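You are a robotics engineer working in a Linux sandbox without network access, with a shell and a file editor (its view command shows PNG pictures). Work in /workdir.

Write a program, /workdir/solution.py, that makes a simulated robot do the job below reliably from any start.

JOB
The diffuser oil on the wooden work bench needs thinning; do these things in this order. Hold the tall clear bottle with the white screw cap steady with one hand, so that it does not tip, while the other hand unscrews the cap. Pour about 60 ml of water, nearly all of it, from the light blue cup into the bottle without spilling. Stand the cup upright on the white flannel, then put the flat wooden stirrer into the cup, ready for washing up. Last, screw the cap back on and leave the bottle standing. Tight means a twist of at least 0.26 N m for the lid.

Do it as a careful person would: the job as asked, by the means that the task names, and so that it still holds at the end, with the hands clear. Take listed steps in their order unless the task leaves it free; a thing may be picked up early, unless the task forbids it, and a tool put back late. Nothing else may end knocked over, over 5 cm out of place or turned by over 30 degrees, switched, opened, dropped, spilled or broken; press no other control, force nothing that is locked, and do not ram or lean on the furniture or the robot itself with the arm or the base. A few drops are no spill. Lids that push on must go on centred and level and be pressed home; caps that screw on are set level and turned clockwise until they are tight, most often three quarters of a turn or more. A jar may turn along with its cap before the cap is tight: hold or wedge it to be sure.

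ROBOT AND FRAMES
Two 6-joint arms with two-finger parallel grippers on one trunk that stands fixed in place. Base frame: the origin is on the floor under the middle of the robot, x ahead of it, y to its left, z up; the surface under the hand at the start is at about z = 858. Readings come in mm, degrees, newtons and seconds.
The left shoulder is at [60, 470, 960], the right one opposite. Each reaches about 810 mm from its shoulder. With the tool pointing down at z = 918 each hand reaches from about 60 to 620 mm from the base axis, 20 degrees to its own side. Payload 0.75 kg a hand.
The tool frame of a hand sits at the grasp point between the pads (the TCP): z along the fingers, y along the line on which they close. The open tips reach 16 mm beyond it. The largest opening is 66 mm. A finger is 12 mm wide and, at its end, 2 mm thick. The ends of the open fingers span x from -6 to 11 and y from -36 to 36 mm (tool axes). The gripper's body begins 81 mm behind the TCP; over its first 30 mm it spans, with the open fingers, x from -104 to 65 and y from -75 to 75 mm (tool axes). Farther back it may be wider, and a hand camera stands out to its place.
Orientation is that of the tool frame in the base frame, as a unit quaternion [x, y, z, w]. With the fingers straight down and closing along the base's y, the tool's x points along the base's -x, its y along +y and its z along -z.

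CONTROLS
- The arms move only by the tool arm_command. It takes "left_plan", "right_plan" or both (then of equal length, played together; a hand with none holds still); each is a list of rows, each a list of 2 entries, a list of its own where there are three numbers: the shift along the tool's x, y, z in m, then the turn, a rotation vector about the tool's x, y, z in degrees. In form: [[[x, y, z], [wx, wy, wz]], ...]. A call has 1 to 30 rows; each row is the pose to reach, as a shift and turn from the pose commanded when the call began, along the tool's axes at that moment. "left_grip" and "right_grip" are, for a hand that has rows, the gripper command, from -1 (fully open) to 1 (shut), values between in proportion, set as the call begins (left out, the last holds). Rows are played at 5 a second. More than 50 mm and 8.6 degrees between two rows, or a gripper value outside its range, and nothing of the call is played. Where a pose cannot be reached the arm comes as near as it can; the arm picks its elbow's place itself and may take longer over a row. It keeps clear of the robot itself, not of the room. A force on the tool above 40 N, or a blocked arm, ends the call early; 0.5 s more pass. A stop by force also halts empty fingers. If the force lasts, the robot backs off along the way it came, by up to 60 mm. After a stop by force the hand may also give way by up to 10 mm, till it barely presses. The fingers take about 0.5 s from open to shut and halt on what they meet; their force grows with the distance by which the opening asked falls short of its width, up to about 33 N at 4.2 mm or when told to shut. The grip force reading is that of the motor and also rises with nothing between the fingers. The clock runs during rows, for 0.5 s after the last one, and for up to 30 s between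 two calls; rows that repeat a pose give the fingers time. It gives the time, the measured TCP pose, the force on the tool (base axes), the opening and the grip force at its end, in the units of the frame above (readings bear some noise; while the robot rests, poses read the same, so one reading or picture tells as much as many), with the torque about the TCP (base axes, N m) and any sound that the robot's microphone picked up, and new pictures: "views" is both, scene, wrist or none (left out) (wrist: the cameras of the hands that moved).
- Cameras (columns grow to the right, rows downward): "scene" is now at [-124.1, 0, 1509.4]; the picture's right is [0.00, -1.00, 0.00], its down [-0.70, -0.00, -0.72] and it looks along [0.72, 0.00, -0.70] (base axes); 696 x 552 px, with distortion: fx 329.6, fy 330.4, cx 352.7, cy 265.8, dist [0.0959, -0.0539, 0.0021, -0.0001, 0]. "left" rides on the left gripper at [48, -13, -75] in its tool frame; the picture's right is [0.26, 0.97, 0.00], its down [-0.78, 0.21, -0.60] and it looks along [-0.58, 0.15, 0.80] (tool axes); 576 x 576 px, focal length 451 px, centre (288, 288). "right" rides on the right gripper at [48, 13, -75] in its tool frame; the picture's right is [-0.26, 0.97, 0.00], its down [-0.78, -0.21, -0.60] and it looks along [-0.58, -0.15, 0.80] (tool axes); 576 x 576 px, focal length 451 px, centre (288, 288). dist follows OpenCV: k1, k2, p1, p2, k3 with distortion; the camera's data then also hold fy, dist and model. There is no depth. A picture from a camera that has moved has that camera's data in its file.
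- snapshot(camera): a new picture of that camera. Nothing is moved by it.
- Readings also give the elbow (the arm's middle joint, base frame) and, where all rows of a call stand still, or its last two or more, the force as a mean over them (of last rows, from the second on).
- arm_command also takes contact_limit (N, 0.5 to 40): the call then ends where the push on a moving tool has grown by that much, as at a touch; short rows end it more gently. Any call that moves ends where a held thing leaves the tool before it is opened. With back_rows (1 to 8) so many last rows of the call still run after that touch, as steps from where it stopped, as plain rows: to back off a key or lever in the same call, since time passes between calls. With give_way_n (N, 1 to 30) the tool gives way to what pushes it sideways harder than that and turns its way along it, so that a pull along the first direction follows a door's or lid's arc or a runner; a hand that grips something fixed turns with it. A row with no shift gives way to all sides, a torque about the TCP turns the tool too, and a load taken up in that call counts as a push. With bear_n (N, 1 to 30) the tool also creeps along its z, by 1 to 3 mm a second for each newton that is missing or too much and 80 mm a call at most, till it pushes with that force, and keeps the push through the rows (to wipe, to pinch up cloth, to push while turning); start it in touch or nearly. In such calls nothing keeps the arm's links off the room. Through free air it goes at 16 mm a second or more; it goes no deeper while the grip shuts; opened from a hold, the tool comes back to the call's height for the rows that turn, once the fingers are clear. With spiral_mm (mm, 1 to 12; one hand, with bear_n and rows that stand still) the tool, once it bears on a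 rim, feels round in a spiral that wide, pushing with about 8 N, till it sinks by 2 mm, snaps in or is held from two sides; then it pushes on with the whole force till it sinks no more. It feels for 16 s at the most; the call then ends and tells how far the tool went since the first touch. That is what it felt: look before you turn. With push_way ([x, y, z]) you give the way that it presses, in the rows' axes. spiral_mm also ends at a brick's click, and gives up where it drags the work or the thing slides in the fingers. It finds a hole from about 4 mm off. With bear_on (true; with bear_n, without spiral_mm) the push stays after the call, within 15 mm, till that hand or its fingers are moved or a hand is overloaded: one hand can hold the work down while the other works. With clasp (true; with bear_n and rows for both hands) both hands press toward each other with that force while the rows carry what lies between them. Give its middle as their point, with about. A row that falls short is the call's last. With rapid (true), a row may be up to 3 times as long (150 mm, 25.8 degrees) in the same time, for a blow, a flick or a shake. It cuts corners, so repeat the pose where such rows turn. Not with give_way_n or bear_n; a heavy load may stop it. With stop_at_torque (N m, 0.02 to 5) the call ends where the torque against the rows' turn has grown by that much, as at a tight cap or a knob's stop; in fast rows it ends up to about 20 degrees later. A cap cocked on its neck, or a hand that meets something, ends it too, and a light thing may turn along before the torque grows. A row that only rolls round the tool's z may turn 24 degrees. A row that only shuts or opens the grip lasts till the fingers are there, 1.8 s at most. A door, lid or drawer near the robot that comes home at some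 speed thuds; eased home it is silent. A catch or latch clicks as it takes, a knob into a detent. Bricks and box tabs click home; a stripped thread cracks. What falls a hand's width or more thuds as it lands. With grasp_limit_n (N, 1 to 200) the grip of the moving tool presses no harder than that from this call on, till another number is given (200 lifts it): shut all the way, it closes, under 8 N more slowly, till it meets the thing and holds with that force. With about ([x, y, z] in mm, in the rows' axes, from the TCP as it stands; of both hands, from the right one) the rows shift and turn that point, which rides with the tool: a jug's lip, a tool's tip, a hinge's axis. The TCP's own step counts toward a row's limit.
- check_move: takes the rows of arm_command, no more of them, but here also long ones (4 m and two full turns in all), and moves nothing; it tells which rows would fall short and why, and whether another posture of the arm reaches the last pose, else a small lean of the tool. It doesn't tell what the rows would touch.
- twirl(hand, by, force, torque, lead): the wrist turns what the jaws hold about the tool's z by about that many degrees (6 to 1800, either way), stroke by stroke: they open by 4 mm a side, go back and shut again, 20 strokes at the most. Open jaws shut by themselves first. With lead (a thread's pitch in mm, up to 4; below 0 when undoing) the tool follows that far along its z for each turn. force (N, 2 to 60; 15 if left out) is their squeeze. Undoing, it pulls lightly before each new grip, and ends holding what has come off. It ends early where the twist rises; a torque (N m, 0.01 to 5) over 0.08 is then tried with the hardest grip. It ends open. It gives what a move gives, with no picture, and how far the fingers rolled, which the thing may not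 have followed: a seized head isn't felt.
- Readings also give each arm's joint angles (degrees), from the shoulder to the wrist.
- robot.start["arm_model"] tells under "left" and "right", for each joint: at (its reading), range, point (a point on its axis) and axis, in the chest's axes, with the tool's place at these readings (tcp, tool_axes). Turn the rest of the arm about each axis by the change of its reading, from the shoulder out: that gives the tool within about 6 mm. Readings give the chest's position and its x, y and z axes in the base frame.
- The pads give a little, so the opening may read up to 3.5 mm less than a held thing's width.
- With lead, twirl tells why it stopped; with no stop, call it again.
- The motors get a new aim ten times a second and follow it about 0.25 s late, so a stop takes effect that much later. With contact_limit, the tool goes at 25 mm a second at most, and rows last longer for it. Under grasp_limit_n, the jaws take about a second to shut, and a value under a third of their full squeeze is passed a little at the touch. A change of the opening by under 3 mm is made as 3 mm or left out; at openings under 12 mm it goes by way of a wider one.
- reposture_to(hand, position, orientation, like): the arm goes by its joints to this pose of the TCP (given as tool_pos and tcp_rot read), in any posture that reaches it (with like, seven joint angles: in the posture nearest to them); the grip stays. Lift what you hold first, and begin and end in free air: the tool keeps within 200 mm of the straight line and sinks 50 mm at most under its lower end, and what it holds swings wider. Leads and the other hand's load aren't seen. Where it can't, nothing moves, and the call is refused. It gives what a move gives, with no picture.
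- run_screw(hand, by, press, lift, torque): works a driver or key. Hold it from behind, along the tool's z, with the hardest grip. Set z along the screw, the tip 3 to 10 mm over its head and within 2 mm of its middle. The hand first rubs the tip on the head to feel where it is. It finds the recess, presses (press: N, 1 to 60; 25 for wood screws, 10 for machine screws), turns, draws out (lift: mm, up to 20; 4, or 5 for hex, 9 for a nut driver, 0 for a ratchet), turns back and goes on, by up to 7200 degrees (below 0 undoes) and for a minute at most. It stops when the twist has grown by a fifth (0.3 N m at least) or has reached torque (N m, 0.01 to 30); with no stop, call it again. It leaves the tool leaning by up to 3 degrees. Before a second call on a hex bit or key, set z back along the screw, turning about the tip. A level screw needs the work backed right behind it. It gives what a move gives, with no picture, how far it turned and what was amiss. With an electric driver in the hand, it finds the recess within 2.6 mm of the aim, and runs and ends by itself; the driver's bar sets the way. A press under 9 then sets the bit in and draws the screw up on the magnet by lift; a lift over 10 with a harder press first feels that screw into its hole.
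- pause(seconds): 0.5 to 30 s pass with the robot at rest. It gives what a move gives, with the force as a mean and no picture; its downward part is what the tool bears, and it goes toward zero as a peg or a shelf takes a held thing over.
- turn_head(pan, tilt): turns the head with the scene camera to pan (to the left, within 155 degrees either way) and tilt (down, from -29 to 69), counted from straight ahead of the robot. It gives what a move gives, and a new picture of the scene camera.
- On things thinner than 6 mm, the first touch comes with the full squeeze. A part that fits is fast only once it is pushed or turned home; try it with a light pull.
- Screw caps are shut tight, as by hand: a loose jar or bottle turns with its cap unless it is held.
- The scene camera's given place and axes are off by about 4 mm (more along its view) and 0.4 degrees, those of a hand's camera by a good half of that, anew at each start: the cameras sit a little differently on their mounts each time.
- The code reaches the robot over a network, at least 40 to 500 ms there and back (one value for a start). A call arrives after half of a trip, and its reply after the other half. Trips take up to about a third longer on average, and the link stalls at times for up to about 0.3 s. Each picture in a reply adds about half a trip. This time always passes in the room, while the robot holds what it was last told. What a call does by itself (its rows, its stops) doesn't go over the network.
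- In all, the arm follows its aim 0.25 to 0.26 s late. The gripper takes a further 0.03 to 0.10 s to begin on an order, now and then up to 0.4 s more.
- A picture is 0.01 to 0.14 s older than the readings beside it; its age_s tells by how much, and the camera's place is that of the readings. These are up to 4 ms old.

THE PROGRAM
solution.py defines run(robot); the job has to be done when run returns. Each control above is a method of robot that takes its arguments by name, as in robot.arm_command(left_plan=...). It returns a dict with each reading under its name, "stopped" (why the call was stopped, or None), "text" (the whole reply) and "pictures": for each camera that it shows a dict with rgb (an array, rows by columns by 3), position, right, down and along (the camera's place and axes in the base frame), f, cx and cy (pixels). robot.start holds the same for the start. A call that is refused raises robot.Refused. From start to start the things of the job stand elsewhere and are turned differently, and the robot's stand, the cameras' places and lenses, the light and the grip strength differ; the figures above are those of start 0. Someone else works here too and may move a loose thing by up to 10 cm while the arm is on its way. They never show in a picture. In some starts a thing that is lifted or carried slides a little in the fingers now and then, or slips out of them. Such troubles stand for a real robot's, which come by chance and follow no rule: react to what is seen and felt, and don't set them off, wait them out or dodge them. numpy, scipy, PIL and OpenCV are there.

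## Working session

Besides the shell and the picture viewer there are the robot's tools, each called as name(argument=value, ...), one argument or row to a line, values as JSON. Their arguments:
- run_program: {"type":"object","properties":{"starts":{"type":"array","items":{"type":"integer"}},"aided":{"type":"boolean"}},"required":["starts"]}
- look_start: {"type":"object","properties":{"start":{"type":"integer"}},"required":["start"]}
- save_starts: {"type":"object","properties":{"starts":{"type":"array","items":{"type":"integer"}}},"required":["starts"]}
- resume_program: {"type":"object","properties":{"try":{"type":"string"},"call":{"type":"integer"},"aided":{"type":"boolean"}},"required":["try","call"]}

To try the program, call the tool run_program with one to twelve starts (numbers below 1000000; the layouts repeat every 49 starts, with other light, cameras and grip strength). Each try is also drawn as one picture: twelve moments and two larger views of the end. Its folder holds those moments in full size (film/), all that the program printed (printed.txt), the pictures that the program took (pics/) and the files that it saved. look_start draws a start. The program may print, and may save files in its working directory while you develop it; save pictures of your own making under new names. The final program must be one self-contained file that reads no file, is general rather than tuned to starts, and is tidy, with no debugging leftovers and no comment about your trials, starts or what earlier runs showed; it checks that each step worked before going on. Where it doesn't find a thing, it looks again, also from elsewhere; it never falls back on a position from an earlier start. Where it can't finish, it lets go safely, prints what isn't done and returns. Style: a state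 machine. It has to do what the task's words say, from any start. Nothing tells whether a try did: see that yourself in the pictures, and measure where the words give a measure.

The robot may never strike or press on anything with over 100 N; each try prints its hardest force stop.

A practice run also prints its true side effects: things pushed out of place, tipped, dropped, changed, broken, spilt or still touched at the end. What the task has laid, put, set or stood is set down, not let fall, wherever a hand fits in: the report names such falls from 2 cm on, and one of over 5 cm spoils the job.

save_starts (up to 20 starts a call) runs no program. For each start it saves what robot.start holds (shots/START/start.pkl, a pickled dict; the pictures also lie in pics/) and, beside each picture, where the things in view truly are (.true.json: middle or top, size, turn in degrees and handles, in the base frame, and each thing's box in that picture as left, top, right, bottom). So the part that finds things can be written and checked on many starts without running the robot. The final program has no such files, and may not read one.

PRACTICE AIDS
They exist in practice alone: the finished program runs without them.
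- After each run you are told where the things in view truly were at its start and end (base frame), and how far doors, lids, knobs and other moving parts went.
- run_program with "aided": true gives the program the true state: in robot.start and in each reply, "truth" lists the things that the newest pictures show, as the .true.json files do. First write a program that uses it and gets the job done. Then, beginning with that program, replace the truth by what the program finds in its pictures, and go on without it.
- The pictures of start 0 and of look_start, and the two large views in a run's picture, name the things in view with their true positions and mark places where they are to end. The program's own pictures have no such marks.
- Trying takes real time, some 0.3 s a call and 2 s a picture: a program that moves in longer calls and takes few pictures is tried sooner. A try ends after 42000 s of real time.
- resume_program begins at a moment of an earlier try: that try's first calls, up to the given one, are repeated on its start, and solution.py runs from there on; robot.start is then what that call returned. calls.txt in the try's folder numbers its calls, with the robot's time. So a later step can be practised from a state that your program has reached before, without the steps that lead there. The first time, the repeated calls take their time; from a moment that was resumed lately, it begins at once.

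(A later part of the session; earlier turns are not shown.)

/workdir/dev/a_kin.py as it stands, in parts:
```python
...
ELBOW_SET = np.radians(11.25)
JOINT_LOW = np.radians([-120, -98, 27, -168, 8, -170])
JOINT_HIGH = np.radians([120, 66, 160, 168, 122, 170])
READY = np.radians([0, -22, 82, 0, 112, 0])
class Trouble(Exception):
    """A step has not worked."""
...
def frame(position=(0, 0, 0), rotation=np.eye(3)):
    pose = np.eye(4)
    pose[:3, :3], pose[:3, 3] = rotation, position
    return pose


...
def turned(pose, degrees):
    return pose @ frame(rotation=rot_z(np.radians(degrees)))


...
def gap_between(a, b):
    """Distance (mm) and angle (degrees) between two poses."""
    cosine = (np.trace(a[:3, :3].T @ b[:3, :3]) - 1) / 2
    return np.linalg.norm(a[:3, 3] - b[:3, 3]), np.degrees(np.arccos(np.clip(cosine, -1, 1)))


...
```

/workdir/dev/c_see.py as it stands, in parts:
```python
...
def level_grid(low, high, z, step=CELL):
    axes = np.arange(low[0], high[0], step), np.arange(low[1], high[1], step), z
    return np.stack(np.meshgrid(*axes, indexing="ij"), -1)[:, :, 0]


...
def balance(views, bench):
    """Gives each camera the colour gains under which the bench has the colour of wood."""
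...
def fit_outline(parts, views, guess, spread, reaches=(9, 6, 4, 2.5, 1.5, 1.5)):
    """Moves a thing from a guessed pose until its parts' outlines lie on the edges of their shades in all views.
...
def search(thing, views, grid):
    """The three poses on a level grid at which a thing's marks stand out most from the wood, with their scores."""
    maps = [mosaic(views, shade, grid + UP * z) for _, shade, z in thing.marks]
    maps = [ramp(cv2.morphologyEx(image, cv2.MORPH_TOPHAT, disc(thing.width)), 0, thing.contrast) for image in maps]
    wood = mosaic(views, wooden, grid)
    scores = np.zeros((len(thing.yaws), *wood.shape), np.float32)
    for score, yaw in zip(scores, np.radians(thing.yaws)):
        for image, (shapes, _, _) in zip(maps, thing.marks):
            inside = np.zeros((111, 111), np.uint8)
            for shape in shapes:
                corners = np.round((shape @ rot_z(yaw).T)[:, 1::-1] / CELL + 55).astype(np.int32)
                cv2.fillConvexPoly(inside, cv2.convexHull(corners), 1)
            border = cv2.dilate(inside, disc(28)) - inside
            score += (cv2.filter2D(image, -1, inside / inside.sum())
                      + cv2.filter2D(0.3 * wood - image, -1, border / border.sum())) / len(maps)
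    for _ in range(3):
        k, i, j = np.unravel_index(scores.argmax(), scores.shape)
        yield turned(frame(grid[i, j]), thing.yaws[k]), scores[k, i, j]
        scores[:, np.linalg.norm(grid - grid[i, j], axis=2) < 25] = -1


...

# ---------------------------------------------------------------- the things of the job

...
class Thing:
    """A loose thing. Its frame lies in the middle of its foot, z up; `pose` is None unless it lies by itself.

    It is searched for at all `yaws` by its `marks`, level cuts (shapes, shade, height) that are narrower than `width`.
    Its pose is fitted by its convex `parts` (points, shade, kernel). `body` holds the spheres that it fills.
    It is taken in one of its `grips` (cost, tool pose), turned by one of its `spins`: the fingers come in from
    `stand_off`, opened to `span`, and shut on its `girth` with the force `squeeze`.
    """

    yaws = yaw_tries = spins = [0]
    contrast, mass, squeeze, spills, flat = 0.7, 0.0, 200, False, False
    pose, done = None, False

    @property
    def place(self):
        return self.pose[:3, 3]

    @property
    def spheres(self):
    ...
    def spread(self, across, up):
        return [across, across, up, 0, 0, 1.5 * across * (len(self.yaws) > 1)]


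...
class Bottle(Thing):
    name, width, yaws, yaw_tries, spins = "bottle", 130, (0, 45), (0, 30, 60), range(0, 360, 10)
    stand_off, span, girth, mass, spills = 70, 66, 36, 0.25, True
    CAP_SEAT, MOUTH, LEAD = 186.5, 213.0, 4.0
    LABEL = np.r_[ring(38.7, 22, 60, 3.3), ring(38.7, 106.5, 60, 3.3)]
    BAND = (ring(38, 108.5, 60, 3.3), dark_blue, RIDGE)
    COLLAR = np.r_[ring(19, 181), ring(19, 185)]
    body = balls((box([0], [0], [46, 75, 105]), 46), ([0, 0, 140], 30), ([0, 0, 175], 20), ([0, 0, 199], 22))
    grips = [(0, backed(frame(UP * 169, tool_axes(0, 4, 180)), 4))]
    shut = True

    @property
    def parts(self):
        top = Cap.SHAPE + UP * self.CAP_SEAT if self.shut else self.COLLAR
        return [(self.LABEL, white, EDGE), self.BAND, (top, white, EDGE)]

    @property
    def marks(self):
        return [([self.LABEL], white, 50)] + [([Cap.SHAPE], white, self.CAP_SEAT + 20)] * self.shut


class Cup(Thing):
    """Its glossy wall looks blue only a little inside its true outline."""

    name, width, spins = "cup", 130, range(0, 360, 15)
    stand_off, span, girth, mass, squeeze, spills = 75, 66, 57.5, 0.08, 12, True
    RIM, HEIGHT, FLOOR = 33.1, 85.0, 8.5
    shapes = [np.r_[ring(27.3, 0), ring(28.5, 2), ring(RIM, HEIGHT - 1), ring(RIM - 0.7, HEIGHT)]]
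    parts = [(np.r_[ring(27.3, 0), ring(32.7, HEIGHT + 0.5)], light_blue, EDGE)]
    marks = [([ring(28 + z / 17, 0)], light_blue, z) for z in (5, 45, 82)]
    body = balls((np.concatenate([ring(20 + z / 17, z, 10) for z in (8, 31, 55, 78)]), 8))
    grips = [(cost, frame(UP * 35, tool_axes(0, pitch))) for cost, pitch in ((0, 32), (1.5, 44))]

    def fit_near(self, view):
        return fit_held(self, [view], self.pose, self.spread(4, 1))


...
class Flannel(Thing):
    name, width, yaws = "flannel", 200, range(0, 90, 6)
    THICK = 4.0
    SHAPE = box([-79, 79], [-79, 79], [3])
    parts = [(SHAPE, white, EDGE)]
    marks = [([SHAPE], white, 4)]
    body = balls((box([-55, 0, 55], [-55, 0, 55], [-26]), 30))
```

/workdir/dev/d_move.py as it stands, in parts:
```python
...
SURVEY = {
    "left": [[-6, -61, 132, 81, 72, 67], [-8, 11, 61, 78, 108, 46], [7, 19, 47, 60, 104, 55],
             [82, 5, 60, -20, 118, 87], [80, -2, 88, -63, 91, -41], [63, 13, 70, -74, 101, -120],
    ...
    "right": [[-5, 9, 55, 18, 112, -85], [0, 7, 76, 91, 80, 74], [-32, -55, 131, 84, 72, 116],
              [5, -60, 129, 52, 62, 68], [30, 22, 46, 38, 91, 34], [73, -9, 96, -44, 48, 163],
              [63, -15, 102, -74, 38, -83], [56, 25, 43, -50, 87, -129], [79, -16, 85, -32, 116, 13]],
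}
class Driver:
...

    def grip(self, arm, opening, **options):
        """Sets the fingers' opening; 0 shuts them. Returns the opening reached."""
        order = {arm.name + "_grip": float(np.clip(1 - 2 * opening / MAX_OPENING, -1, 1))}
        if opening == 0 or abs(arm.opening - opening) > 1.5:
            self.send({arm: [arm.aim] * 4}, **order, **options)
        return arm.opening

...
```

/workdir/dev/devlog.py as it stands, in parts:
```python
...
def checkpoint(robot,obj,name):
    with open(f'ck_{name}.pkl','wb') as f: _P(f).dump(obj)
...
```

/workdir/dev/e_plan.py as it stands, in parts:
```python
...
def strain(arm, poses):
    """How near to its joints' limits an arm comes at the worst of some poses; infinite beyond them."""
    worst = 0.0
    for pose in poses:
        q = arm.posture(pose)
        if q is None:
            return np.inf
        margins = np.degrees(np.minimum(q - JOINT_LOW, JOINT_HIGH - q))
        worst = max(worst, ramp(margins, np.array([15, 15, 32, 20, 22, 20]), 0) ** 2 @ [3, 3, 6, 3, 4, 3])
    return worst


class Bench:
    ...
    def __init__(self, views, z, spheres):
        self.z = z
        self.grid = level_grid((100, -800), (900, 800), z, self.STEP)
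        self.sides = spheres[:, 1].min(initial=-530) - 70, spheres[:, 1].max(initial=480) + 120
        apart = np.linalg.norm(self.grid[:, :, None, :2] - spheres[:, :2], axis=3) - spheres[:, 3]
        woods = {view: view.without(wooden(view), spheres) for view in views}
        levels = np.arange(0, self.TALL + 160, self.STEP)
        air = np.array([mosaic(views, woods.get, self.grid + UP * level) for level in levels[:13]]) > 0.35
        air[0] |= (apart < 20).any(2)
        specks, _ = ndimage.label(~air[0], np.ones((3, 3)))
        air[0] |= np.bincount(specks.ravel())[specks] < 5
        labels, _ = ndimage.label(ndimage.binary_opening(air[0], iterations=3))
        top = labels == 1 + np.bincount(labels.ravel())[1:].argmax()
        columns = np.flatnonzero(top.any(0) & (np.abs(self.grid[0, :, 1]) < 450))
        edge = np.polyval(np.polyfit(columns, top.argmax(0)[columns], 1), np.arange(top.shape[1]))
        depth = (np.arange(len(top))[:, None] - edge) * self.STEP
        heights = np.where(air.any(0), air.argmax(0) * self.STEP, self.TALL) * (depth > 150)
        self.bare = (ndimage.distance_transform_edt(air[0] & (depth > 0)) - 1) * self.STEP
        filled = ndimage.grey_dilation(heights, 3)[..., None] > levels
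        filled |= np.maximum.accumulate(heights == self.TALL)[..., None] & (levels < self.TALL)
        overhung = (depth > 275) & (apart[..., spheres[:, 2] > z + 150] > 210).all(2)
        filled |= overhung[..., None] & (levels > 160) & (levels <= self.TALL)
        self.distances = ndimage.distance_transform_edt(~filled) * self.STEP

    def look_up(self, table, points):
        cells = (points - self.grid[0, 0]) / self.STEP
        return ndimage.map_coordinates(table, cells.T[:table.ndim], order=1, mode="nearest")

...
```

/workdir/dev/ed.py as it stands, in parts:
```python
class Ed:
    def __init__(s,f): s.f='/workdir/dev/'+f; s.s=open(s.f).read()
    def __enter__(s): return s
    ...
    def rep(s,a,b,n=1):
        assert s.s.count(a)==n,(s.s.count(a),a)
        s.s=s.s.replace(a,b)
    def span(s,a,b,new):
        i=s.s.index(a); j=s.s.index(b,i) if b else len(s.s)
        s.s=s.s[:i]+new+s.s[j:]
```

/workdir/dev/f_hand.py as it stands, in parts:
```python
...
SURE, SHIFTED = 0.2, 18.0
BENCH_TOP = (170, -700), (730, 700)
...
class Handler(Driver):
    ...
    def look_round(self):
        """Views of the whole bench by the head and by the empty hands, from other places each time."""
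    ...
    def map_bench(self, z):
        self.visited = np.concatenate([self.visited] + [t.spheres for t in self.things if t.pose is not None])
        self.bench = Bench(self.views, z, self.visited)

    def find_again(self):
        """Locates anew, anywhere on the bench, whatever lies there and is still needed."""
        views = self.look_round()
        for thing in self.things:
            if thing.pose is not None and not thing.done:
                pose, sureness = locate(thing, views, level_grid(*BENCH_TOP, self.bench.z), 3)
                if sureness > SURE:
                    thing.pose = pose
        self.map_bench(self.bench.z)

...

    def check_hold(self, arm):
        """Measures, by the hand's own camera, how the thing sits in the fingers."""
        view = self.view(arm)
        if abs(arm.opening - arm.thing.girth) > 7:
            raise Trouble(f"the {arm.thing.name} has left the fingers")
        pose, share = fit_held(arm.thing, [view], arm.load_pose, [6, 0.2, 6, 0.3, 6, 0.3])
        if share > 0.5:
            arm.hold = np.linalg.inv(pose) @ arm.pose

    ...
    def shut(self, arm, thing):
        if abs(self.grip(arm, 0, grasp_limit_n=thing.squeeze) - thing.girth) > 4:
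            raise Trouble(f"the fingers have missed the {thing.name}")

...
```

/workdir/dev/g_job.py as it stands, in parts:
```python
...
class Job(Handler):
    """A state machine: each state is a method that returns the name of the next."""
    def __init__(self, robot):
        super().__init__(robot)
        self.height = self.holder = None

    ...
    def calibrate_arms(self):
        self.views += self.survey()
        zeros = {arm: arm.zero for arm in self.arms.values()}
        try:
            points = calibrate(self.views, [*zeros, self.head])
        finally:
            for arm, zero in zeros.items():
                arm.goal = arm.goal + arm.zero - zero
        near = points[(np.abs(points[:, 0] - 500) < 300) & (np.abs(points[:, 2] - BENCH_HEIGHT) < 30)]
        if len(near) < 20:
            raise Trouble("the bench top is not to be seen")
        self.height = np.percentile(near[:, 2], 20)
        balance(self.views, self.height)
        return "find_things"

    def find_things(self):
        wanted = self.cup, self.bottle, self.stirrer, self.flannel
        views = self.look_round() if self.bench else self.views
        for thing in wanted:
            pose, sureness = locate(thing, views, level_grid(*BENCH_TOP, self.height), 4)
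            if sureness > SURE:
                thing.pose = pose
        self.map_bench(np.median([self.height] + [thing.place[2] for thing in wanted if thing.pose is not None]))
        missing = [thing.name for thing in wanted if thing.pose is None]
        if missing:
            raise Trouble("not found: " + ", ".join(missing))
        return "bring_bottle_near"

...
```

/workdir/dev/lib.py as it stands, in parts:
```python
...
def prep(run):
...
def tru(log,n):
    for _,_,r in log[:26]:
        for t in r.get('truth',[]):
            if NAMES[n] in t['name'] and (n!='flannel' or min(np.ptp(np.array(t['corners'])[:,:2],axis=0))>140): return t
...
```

View /workdir/m.png

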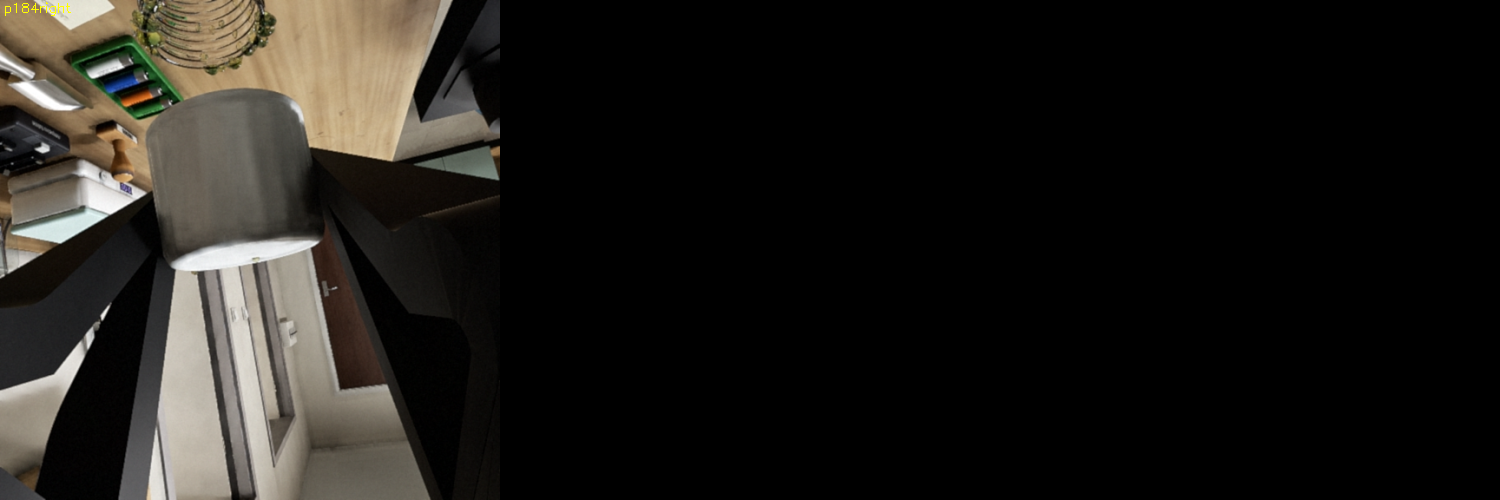

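```bash
cd /workdir/dev; python3 t6.py 028_start{2,4,6,8,9,10,17} 2>&1 | tail -8; cat > /tmp/e3.py <<'E'
import sys; sys.path.insert(0,'/workdir/dev')
from ed import Ed
with Ed('a_kin.py') as e:
    e.rep("[-120, -98, 27, -168, 8, -170]","[-120, -98, 39, -170, 6, -172]")
    e.rep("[120, 66, 160, 168, 122, 170]","[120, 68, 160, 170, 124, 172]")
with Ed('d_move.py') as e:
    e.rep("[56, 25, 43, -50, 87, -129]","[56, 22, 49, -50, 85, -131]"); e.rep("[30, 22, 46, 38, 91, 34]","[30, 20, 49, 38, 90, 34]"); e.rep("[7, 19, 47, 60, 104, 55]","[7, 18, 49, 60, 104, 55]")
    e.rep("def grip(self, arm, opening, **options):","def grip(self, arm, opening):"); e.rep("**order, **options)","**order)")
with Ed('c_see.py') as e:
    e.rep("contrast, mass, squeeze, spills, flat = 0.7, 0.0, 200, False, False","contrast, symmetry, mass, spills, flat = 0.7, 360, 0.0, False, False")
    e.rep("girth, mass, squeeze, spills = 75, 66, 57.5, 0.08, 12, True","girth, mass, spills = 75, 66, 57.5, 0.08, True")
    e.rep(" and shut on its `girth` with the force `squeeze`."," and shut on its `girth`.")
    e.rep('''    name, width, yaws, yaw_tries, spins = "bottle", 130, (0, 45), (0, 30, 60), range(0, 360, 10)''','''    name, width, symmetry, yaws, yaw_tries, spins = "bottle", 130, 90, (0, 45), (0, 30, 60), range(0, 360, 10)''')
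    e.rep('''name, width, yaws = "flannel", 200, range''','''name, width, symmetry, yaws = "flannel", 200, 90, range''')
    e.rep('''    """The three poses on a level grid at which a thing's marks stand out most from the wood, with their scores."""''','''    """How well a thing's marks stand out from the wood, for each of its yaws at each point of a level grid."""''')
    e.span("    for _ in range(3):\n        k, i, j","# ---------------------------------------------------------------- the things",'''    return scores


def locate(thing, views, grid, allowed, height_doubt):
    """The pose of a thing that stands on the allowed part of a level grid, and how sure that is (0 to about 1).

    Its last known pose is preferred a little to the three places that stand out most.
    """
    scores, guesses, found = search(thing, views, grid).clip(0) * allowed, [], []
    if thing.pose is not None:
        guesses.append((thing.pose, 1.4 * scores[:, np.linalg.norm(grid - thing.place, axis=2) < 12].max(initial=0)))
    for _ in range(3):
        k, i, j = np.unravel_index(scores.argmax(), scores.shape)
        for yaw in thing.yaw_tries:
            pose, _ = fit_outline(thing.parts, views, turned(frame(grid[i, j]), thing.yaws[k] + yaw),
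                                  thing.spread(10, 0), np.minimum([20, 14], thing.width / 6))
            guesses.append((pose, scores[k, i, j]))
        scores[:, np.linalg.norm(grid - grid[i, j], axis=2) < 25] = 0
    for guess, score in guesses:
        pose, share = fit_outline(thing.parts, views, guess, thing.spread(8, height_doubt),
                                  np.minimum([9, 6, 4, 2.5, 1.5, 1.5], thing.width / 6))
        found.append((pose, share * score ** 0.5))
    pose, sureness = max(found, key=lambda fit: fit[1])
    likes = [turned(pose, yaw) for yaw in range(0, 360, thing.symmetry)]
    return min(likes, key=lambda like: gap_between(like, guesses[0][0])[1]), sureness


''')
with Ed('e_plan.py') as e:
    e.rep('''at the worst of some poses; infinite beyond them."""''','''at the worst of some poses; infinite if there is no play left."""''')
    e.rep('''        if q is None:
            return np.inf
        margins = np.degrees(np.minimum(q - JOINT_LOW, JOINT_HIGH - q))
''','''        margins = 0 if q is None else np.degrees(np.minimum(q - JOINT_LOW, JOINT_HIGH - q))
        if np.min(margins) < 4:
            return np.inf
''')
    e.rep("np.array([15, 15, 32, 20, 22, 20]), 0) ** 2 @ [3, 3, 6, 3, 4, 3]","np.array([15, 17, 22, 22, 24, 22]), 0) ** 2 @ [3, 4, 6, 4, 5, 4]")
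    e.rep("        depth = (np.arange(len(top))","        self.depth = depth = (np.arange(len(top))")
with Ed('f_hand.py') as e:
    e.span("    def find_again(","    def check_hold(",'''    def seek(self, thing, views, corners, z, height_doubt):
        """Locates a thing on the bench top, between two corners."""
        grid = level_grid(*corners, z)
        depths = self.bench.look_up(self.bench.depth, grid).T
        return locate(thing, views, grid, (depths > 18) & (depths < 350), height_doubt)

    def find(self, things, views):
        for thing in things:
            pose, sureness = self.seek(thing, views, BENCH_TOP, self.bench.z, 4)
            if sureness > SURE:
                thing.pose = pose

    def find_again(self):
        """Locates anew, anywhere on the bench, whatever lies there and is still needed."""
        self.find([thing for thing in self.things if thing.pose is not None and not thing.done], self.look_round())
        self.map_bench(self.bench.z)

    def confirm(self, thing, views):
        """Makes sure that a thing is about where it was, and refines its pose."""
        pose, sureness = self.seek(thing, views, (thing.place - 220, thing.place + 220), thing.place[2], 1.5)
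        stayed = sureness > SURE and max(gap_between(pose, thing.pose)) < SHIFTED
        if stayed or sureness > 2 * SURE:
            thing.pose = pose
        if not stayed:
            raise Trouble(f"the {thing.name} is not where it was expected")

''')
    e.rep("self.grip(arm, 0, grasp_limit_n=thing.squeeze)","self.grip(arm, 0)")
with Ed('g_job.py') as e:
    e.rep("self.height = self.holder = None","self.holder = None")
    e.span("        self.height = np.percentile","        missing = ",'''        height = np.percentile(near[:, 2], 20)
        balance(self.views, height)
        self.map_bench(height)
        return "find_things"

    def find_things(self):
        wanted = self.cup, self.bottle, self.stirrer, self.flannel
        self.find([thing for thing in wanted if thing.pose is None], self.views)
        self.map_bench(np.median([self.bench.z] + [thing.place[2] for thing in wanted if thing.pose is not None]))
        if any(thing.pose is None for thing in wanted):
            self.find(wanted, self.look_round())
            self.map_bench(self.bench.z)
''')
E
python3 /tmp/e3.py; cat > mkworlds.py <<'E'
from lib import *
os.makedirs('/workdir/runs/worlds',exist_ok=True); os.chdir('/workdir/runs/worlds')
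for name in sys.argv[1:]:
    arms,head,views,log,X=prep('/workdir/runs/'+name)
    class r: start=log[0][2]
    J=Job(r); J.robot=None; J.arms=arms; J.head=head; arms['left'].other=arms['right']; arms['right'].other=arms['left']; J.views=views[3:23]
    for v in J.views: del v.reply
    z=np.percentile(X[(np.abs(X[:,0]-500)<300)&(np.abs(X[:,2]-858)<30),2],20); J.map_bench(z); J.find_things(); o=name
    for t in J.things[:4]:
        T=tru(log,t.name); o+=' %s %s d%d'%(t.name[:3],(t.place-T['centre'])[:2].round().astype(int),J.bench.look_up(J.bench.depth,t.place[None])[0])
        if t is J.stirrer: o+=' y%d'%((np.degrees(np.arctan2(t.pose[1,0],t.pose[0,0]))-T['yaw']+90)%360-90)
    print(o,flush=True)
    for v in J.views: v.__dict__.pop('tints',0); v.__dict__.pop('black',0)
    checkpoint(None,(J,''),name.split('start')[1])
E
python3 mkworlds.py 005_start0 025_start{1,3,16} 028_start{2,4,6,8,9} > /tmp/w1 2>&1 & python3 mkworlds.py 028_start{10,17,19} 022_start{7,12,29,37} 024_start30 006_start5 > /tmp/w2 2>&1; wait; cat /tmp/w1 /tmp/w2
```

```text
  ret = ret.dtype.type(ret / rcount)
028_start2 rim r 31.9 level 34.5 floor 10.5 vol 56
028_start4 rim r 31.7 level 34.5 floor 8.5 vol 60
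028_start6 rim r 31.8 level 35.0 floor -4.0 vol 88
028_start8 rim r 31.6 level 35.5 floor 10.0 vol 60
028_start9 rim r 31.7 level 35.5 floor 8.5 vol 63
028_start10 rim r 31.8 level 35.0 floor 9.5 vol 59
028_start17 rim r 31.7 level 35.0 floor 7.5 vol 64
005_start0 cup [-1  5] d177 bot [0 5] d234 sti [1 6] d42 y0 fla [3 5] d148
025_start1 cup [-1  1] d125 bot [-1 -2] d187 sti [-3  0] d59 y0 fla [-3 -2] d149
025_start3 cup [1 2] d97 bot [2 1] d235 sti [2 2] d98 y0 fla [2 0] d149
025_start16 cup [-2  0] d226 bot [-2  1] d198 sti [-3  1] d101 y0 fla [-3  0] d153
028_start2 cup [ 4 -4] d262 bot [ 2 -5] d161 sti [ 2 -3] d101 y0 fla [ 1 -4] d149
028_start4 cup [-3  4] d169 bot [-1  3] d246 sti [-3  4] d190 y0 fla [-2  2] d149
028_start6 cup [-2  4] d104 bot [-2  2] d235 sti [-2  3] d73 y0 fla [-3  2] d150
028_start8 cup [ 5 -3] d223 bot [ 4 -3] d191 sti [ 4 -3] d105 y0 fla [ 3 -4] d146
028_start9 cup [-2 -2] d164 bot [-3 -2] d241 sti [-3  0] d130 y0 fla [-3 -2] d143
028_start10 cup [2 4] d155 bot [3 2] d221 sti [2 4] d161 y0 fla [2 3] d147
028_start17 cup [-1  2] d219 bot [-1  2] d224 sti [-3  3] d77 y0 fla [-1  1] d140
028_start19 cup [-2  1] d254 bot [-1  2] d237 sti [-2  1] d157 y0 fla [-3  3] d146
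022_start7 cup [2 3] d183 bot [3 3] d101 sti [3 4] d210 y0 fla [2 4] d152
022_start12 cup [4 2] d247 bot [3 0] d261 sti [5 3] d49 y0 fla [ 3 -1] d153
022_start29 cup [ 2 -2] d233 bot [ 1 -2] d222 sti [1 0] d67 y0 fla [ 1 -3] d149
022_start37 cup [-5 -1] d255 bot [-6 -1] d244 sti [-5  0] d70 y0 fla [-9  2] d145
024_start30 cup [-1  5] d252 bot [0 3] d162 sti [-3  2] d62 y0 fla [-1  2] d142
006_start5 cup [0 2] d242 bot [1 2] d158 sti [1 2] d91 y0 fla [ 2 -1] d153
```

```bash
cd /workdir/dev && ls && wc -l [a-z]_*.py && cat a_kin.py b_cam.py
```

```text
S
a_kin.py
b_cam.py
c_see.py
d_move.py
design.py
devlog.py
dry.py
e_plan.py
ed.py
exp1.py
exp10.py
exp11.py
exp12.py
exp13.py
exp14.py
exp2.py
exp3.py
exp4.py
exp5.py
exp6.py
exp7.py
exp8.py
exp9.py
f_hand.py
fit1.py
fit2.py
fits.py
fr.py
g_job.py
kin.py
lib.py
main.py
mk.sh
mkworlds.py
mont.py
par.txt
par2.txt
sfm.py
slide.py
t.py
t10.py
t11.py
t2.py
t3.py
t4.py
t5.py
t6.py
t7.py
t8.py
t9.py
test1.py
test_cal.py
tr.py
  206 a_kin.py
  186 b_cam.py
  312 c_see.py
  158 d_move.py
  178 e_plan.py
  268 f_hand.py
  295 g_job.py
 1603 total
import collections
import functools
import heapq
import itertools

import cv2
import numpy as np
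from scipy import ndimage
from scipy.sparse.csgraph import dijkstra
from scipy.spatial.distance import cdist
from scipy.spatial.transform import Rotation as Rot

# ---------------------------------------------------------------- kinematics

HANDS = ("left", "right")
UP = np.array([0.0, 0.0, 1.0])
UPPER_ARM, FOREARM, HAND_LENGTH = 305.9, 300.0, 199.7
ELBOW_SET = np.radians(11.25)
JOINT_LOW = np.radians([-120, -98, 39, -170, 6, -172])
JOINT_HIGH = np.radians([120, 68, 160, 170, 124, 172])
READY = np.radians([0, -22, 82, 0, 112, 0])


class Trouble(Exception):
    """A step has not worked."""


def unit(v):
    return v / np.linalg.norm(v, axis=-1, keepdims=True)


def ramp(x, low, high):
    return np.clip((x - low) / (high - low), 0, 1)


def rot_x(a):
    c, s = np.cos(a), np.sin(a)
    return np.array([[1, 0, 0], [0, c, -s], [0, s, c]])


def rot_y(a):
    c, s = np.cos(a), np.sin(a)
    return np.array([[c, 0, s], [0, 1, 0], [-s, 0, c]])


def rot_z(a):
    c, s = np.cos(a), np.sin(a)
    return np.array([[c, -s, 0], [s, c, 0], [0, 0, 1]])


def righting(axis):
    """The least rotation that makes an axis point up."""
    return rot_z(np.pi) @ cv2.Rodrigues(np.pi * unit(axis + UP))[0]


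def frame(position=(0, 0, 0), rotation=np.eye(3)):
    pose = np.eye(4)
    pose[:3, :3], pose[:3, 3] = rotation, position
    return pose


def apply(pose, points):
    return np.asarray(points, float) @ pose[:3, :3].T + pose[:3, 3]


def nudged(pose, values):
    """A pose shifted (mm) and turned (degrees) in its own axes."""
    return pose @ frame(values[:3], cv2.Rodrigues(np.radians(values[3:]))[0])


def turned(pose, degrees):
    return pose @ frame(rotation=rot_z(np.radians(degrees)))


def raised(pose, height):
    return frame(UP * height) @ pose


def backed(pose, distance):
    return pose @ frame((0, 0, -distance))


def tool_axes(heading, pitch, roll=0.0):
    """Fingers along a heading, pitched below the level and rolled (all in degrees)."""
    return rot_z(np.radians(heading)) @ rot_y(np.radians(90 + pitch)) @ rot_z(np.radians(roll))


def gap_between(a, b):
    """Distance (mm) and angle (degrees) between two poses."""
    cosine = (np.trace(a[:3, :3].T @ b[:3, :3]) - 1) / 2
    return np.linalg.norm(a[:3, 3] - b[:3, 3]), np.degrees(np.arccos(np.clip(cosine, -1, 1)))


class Arm:
    """One arm. `error` holds its joint zeros, its base shift and its camera's shift and turn.

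    `thing` is what it carries, and `hold` the tool's pose in that thing's frame.
    While it works on something, `entry` is the pose in free air from which it came in.
    """

    ERROR_SPREAD = np.r_[[1.2] * 3, [4.0] * 3, [8.0] * 3, [2.0] * 3, [0.25] * 3]

    def __init__(self, name, start):
        self.name = name
        self.side = 1.0 if name == "left" else -1.0
        self.shoulder = np.add(start["chest position"], start["arm_model"][name]["point"][1])
        self.error = np.zeros(15)
        self.note(start)
        self.aim = self.read.copy()
        self.goal = self.read.copy()
        self.way = np.zeros(6)
        self.trim = np.zeros(6)
        self.thing = self.hold = self.entry = self.other = None
        self.mount = np.linalg.inv(self.chain(self.read)[0]) @ camera_pose(start["pictures"][name])

    def note(self, reply):
        """Takes the readings. The joint angles are rounded, so the finer tool position refines them."""
        q = np.radians(np.delete(reply[self.name + "_joint angles"], 2))
        pose, axes, points = self.chain(q)
        levers = np.cross(axes, pose[:3, 3] - points)
        self.read = q + levers @ np.linalg.solve(levers.T @ levers + 1e4 * np.eye(3),
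                                                 reply[self.name + "_tool_pos"] - pose[:3, 3])
        self.opening = reply[self.name + "_grip_width"]

    @property
    def zero(self):
        return np.radians(self.error[:6])

    @property
    def joints(self):
        return self.read + self.zero

    @property
    def pose(self):
        return self.forward(self.joints)

    @property
    def load_pose(self):
        return self.pose @ np.linalg.inv(self.hold)

    def chain(self, q):
        """Tool pose, joint axes and points on these axes, for the nominal arm."""
        turn = -self.side
        waist = rot_z(turn * q[0])
        elbow = self.shoulder + (waist @ rot_y(q[1] + ELBOW_SET))[:, 2] * UPPER_ARM
        forearm = waist @ rot_y(q[1] + q[2]) @ rot_z(turn * q[3])
        wrist = elbow + forearm[:, 2] * FOREARM
        tool = forearm @ rot_y(q[4]) @ rot_z(turn * q[5])
        axes = [turn * UP, waist[:, 1], waist[:, 1], turn * forearm[:, 2], forearm[:, 1], turn * tool[:, 2]]
        points = [self.shoulder, self.shoulder, elbow, wrist, wrist, wrist]
        return frame(wrist + tool[:, 2] * HAND_LENGTH, tool), np.array(axes), np.array(points)

    def forward(self, q):
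        return frame(self.error[6:9]) @ self.chain(q)[0]

    def eye(self):
        """The camera's pose in the tool frame."""
        turn = Rot.from_rotvec(self.error[12:], degrees=True).as_matrix()
        return frame(self.mount[:3, 3] + self.error[9:12], turn @ self.mount[:3, :3])

    def posture(self, pose):
        """The joint angles that reach a pose, or None."""
        turn = -self.side
        wrist = pose[:3, 3] - pose[:3, 2] * HAND_LENGTH - self.shoulder - self.error[6:9]
        cosine = (wrist @ wrist - UPPER_ARM ** 2 - FOREARM ** 2) / (2 * UPPER_ARM * FOREARM)
        if abs(cosine) >= 1:
            return None
        bend = np.arccos(cosine)
        heading = np.arctan2(wrist[1], wrist[0])
        lean = (np.arctan2(np.hypot(wrist[0], wrist[1]), wrist[2])
                - np.arctan2(FOREARM * np.sin(bend), UPPER_ARM + FOREARM * cosine))
        m = (rot_z(heading) @ rot_y(lean + bend)).T @ pose[:3, :3]
        q = np.array([turn * heading, lean - ELBOW_SET, bend + ELBOW_SET, turn * np.arctan2(m[1, 2], m[0, 2]),
                      np.arctan2(np.hypot(m[0, 2], m[1, 2]), m[2, 2]), turn * np.arctan2(m[2, 1], -m[2, 0])])
        return q if (q > JOINT_LOW).all() and (q < JOINT_HIGH).all() else None

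    def follow(self, poses, q):
        """The joint path from q through the poses along straight lines, or None."""
        path, here = [q], self.forward(q)
        for pose in poses:
            distance, angle = gap_between(here, pose)
            steps = int(max(distance / 15, angle / 6)) + 1
            spin = cv2.Rodrigues(here[:3, :3].T @ pose[:3, :3])[0]
            for u in np.arange(1, steps + 1) / steps:
                q = self.posture(frame(here[:3, 3] * (1 - u) + pose[:3, 3] * u,
                                       here[:3, :3] @ cv2.Rodrigues(spin * u)[0]))
                if q is None or np.abs(q - path[-1]).max() > 0.6:
                    return None
                path.append(q)
            here = pose
        return path

    def trail(self, q, way):
        """How far weight and friction keep the joints off their command, after moving in the given ways."""
        pose, axes, points = self.chain(q)
        masses = np.array([0.8, 0.7, 0.9, self.thing.mass if self.thing else 0.0])
        places = np.array([(points[1] + points[2]) / 2, (points[2] + points[3]) / 2,
                           apply(pose, (-10, 0, -120)), pose[:3, 3]])
        levers = places[None] - points[:, None]
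        borne = np.arange(6)[:, None] <= np.array([1, 2, 5, 5])
        torque = (borne * (levers[..., 0] * axes[:, 1:2] - levers[..., 1] * axes[:, :1])) @ masses * 9.81e-3
        sag = np.array([0, 0.2, 0, 0, 0, 0]) + np.array([0, 0.18, 0.12, 0.5, 0.2, 0]) * torque
        friction = np.array([0.19, 0.42, 0.19, 0.21, 0.27, 0.23]) + np.array([0, 0.11, 0.07, 0, 0, 0]) * np.abs(torque)
        return np.radians(sag - friction * way)


# ---------------------------------------------------------------- cameras and their calibration

def camera_pose(picture):
    u, _, vt = np.linalg.svd(np.column_stack([picture["right"], picture["down"], picture["along"]]))
    return frame(picture["position"], u @ vt)


FINGER = np.array([[-6.5, 0, 16.5], [6.5, 0, 16.5], [-6.5, 3, 16.5], [6.5, 3, 16.5], [-14, 19, -20], [18, 19, -20],
                   [-24, 0, -50], [26, 0, -48], [-24, 30, -50], [28, 30, -48]])


class Head:
    """The scene camera. `error` holds its shift and turn on the mount."""

    ERROR_SPREAD = np.r_[3.0, 3.0, 5.0, [0.3] * 3]

    def __init__(self):
        self.error = np.zeros(6)


class View:
    """A picture together with the place of its camera."""

    def __init__(self, picture, carrier):
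        self.rgb = np.ascontiguousarray(picture["rgb"], np.uint8)
        self.focal = np.array([picture["f"], picture.get("fy", picture["f"])], float)
        self.centre = np.array([picture["cx"], picture["cy"]], float) - 0.5
        self.dist = np.array(picture.get("dist", np.zeros(5)), float)
        self.carrier = carrier
        self.on_hand = isinstance(carrier, Arm)
        self.read = carrier.read.copy() if self.on_hand else camera_pose(picture)
        self.opening = carrier.opening if self.on_hand else None
        self.place()

    def place(self):
        error = self.carrier.error
        if self.on_hand:
            self.tool = self.carrier.forward(self.read + self.carrier.zero)
            self.pose = self.tool @ self.carrier.eye()
        else:
            self.pose = nudged(self.read, error)
        self.origin = self.pose[:3, 3]

    def project(self, points):
        """Pixels of points; those outside the lens's field land far off the picture."""
        local = (points - self.origin) @ self.pose[:3, :3]
        depth = np.maximum(local[..., 2], 1e-3)
        x, y = np.clip(local[..., 0] / depth, -9, 9), np.clip(local[..., 1] / depth, -9, 9)
        k1, k2, p1, p2, k3 = self.dist
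        r2 = np.minimum(x * x + y * y, 2.0)
        radial = 1 + r2 * (k1 + r2 * (k2 + r2 * k3))
        bent = np.stack([x * radial + 2 * p1 * x * y + p2 * (r2 + 2 * x * x),
                         y * radial + 2 * p2 * x * y + p1 * (r2 + 2 * y * y)], -1)
        return bent * self.focal + self.centre

    def local_rays(self, pixels):
        scaled = ((np.asarray(pixels, float) - self.centre) / self.focal).reshape(-1, 1, 2)
        flat = cv2.undistortPoints(scaled, np.eye(3), self.dist).reshape(-1, 2)
        return unit(np.c_[flat, np.ones(len(flat))])

    def sees(self, points):
        pixels = self.project(points)
        return ((pixels > 0) & (pixels < self.rgb.shape[1::-1])).all(-1)

    def without(self, image, spheres):
        """The image with NaN wherever it shows the spheres."""
        corners = box(*[(-0.85, 0.85)] * 3)
        for pixels in self.project(spheres[:, None, :3] + (spheres[:, None, 3:] + 3) * corners):
            if np.abs(pixels).max() < 2000:
                cv2.fillConvexPoly(image, cv2.convexHull(pixels.astype(np.int32)), np.nan)
        return image

    def black(self):
        """The large black areas, which are the robot."""
        soft = cv2.GaussianBlur(self.rgb.astype(np.float32), (0, 0), 1.5)
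        dark = ((soft.max(2) < 41) & (soft[..., 1:].mean(2) < 1.3 * soft[..., 0] + 3)).astype(np.uint8)
        return cv2.morphologyEx(dark, cv2.MORPH_OPEN, np.ones((15, 15)))

    def tints(self):
        """Balanced brightness, and the logarithms of red and of blue over green; NaN on the robot."""
        hidden = self.black.copy()
        for side in (1, -1) if self.on_hand else ():
            corners = self.project(apply(self.tool, (FINGER + [0, self.opening / 2, 0]) * [1, side, 1]))
            cv2.fillConvexPoly(hidden, cv2.convexHull(corners.astype(np.int32)), 1)
        rgb = cv2.GaussianBlur(self.rgb.astype(np.float32), (0, 0), 0.6) * self.carrier.gains + 6
        rgb[cv2.dilate(hidden, np.ones((5, 5))) > 0] = np.nan
        return rgb[..., 1], np.log(rgb[..., 0] / rgb[..., 1]), np.log(rgb[..., 2] / rgb[..., 1])


def find_features(view):
    """Rays (camera axes) and descriptors of a picture's SIFT points, leaving out the black robot."""
    robot = cv2.dilate(view.black, np.ones((15, 15)))
    sift = cv2.SIFT_create(nfeatures=2500, contrastThreshold=0.012, enable_precise_upscale=True)
    points, marks = sift.detectAndCompute(cv2.cvtColor(view.rgb, cv2.COLOR_RGB2GRAY), 1 - robot)
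    if len(points) < 10:
        return None
    return view.local_rays([p.pt for p in points]), np.sqrt(marks / marks.sum(1, keepdims=True))


def match_views(views):
    """Matched features of all pairs of views: the two views' numbers and the two rays."""
    features = [find_features(view) for view in views]
    numbers, rays = [np.zeros((0, 2), int)], [np.zeros((0, 2, 3))]
    for i, j in itertools.combinations([k for k, f in enumerate(features) if f], 2):
        if np.linalg.norm(views[i].origin - views[j].origin) < 30:
            continue
        likeness = features[i][1] @ features[j][1].T
        own, mate = np.arange(len(likeness)), likeness.argmax(1)
        best, mutual = likeness[own, mate], likeness.argmax(0)[mate] == own
        likeness[own, mate] = 0
        clear = mutual & (1 - best < 0.66 * (1 - likeness.max(1)))
        if clear.sum() < 14:
            continue
        a, b = features[i][0][own[clear]], features[j][0][mate[clear]]
        _, agree = cv2.findEssentialMat(a[:, :2] / a[:, 2:], b[:, :2] / b[:, 2:], np.eye(3),
                                        cv2.USAC_FAST, 0.995, 0.005, 400)
        if agree is not None and agree.sum() >= 13:
            agree = agree.ravel() > 0
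            numbers.append(np.tile([i, j], (agree.sum(), 1)))
            rays.append(np.stack([a[agree], b[agree]], 1))
    return np.concatenate(numbers), np.concatenate(rays)


def calibrate(views, carriers):
    """Fits the errors of arms and head so that matched rays meet. Returns the points where they do."""
    numbers, rays = match_views(views)
    if len(numbers) < 600:
        raise Trouble("too few features to calibrate the arms")
    spread = np.concatenate([c.ERROR_SPREAD for c in carriers])
    firsts = np.cumsum([0] + [len(c.error) for c in carriers])
    shared, count = len(spread), len(views)
    jitter = np.concatenate([[0.4] * 3 + [0.06] * 3] * count)
    prior = 1 / np.r_[spread, jitter] ** 2
    state = np.zeros(len(prior))

    def place_all(values):
        for carrier, first in zip(carriers, firsts):
            carrier.error = values[first:first + len(carrier.error)].copy()
        for view in views:
            view.place()
        return np.array([v.origin for v in views]), np.array([v.pose[:3, :3] for v in views])

    for scale in np.repeat([60, 20, 8, 3, 1.2, 0.7], 2) / 450:
        origins, axes = place_all(state)
        gain = np.zeros((count, 6, shared))
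        for k in range(shared):
            moved, swung = place_all(state + 0.01 * (np.arange(len(state)) == k))
            spin = Rot.from_matrix(swung @ axes.transpose(0, 2, 1)).as_rotvec(degrees=True)
            gain[:, :, k] = np.c_[moved - origins, spin] / 0.01
        gain = np.c_[gain.reshape(-1, shared), np.eye(6 * count)]
        own = state[shared:].reshape(-1, 6)
        origins, axes = origins + own[:, :3], Rot.from_rotvec(own[:, 3:], degrees=True).as_matrix() @ axes

        ends, ways = origins[numbers], np.einsum("nkij,nkj->nki", axes[numbers], rays)
        miss = ray_miss(ends, ways)
        slope = np.zeros((len(miss), 2, 6))
        for end, k in itertools.product(range(2), range(3)):
            nudge = np.zeros((2, 3))
            nudge[end, k] = 1e-3
            slope[:, end, k] = (ray_miss(ends + nudge, ways) - miss) / 1e-3
            slope[:, end, k + 3] = (ray_miss(ends, ways + np.cross(np.radians(nudge), ways)) - miss) / 1e-3
        slope[:, 1, :3] = -slope[:, 0, :3]
        weight = 1 / (1 + (miss / scale) ** 2) * (450 / 1.0) ** 2
        columns, slope = (numbers[:, :, None] * 6 + np.arange(6)).reshape(-1, 12), slope.reshape(-1, 12)
        normal, pull = np.zeros((6 * count, 6 * count)), np.zeros(6 * count)
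        np.add.at(normal, (columns[:, :, None], columns[:, None]), np.einsum("n,ni,nj->nij", weight, slope, slope))
        np.add.at(pull, columns, (weight * miss)[:, None] * slope)
        state -= np.linalg.solve(gain.T @ normal @ gain + np.diag(prior), gain.T @ pull + prior * state)
    place_all(state)
    good = np.abs(miss) < 1 / 450
    if good.mean() < 0.5:
        raise Trouble("the arms' calibration does not fit the pictures")
    good &= np.sum(ways[:, 0] * ways[:, 1], 1) < np.cos(np.radians(12))
    across = np.eye(3) - ways[good, :, :, None] * ways[good, :, None, :]
    return np.linalg.solve(across.sum(1), (across @ ends[good, :, :, None]).sum(1))[..., 0]


def ray_miss(ends, ways):
    """The angle by which each pair of rays fails to meet."""
    base = ends[:, 1] - ends[:, 0] + 1e-6
    a, b = np.cross(base, ways[:, 0]), np.cross(base, ways[:, 1])
    return np.sum(a * ways[:, 1], 1) / np.sqrt(np.sum(a * a + b * b, 1))
```

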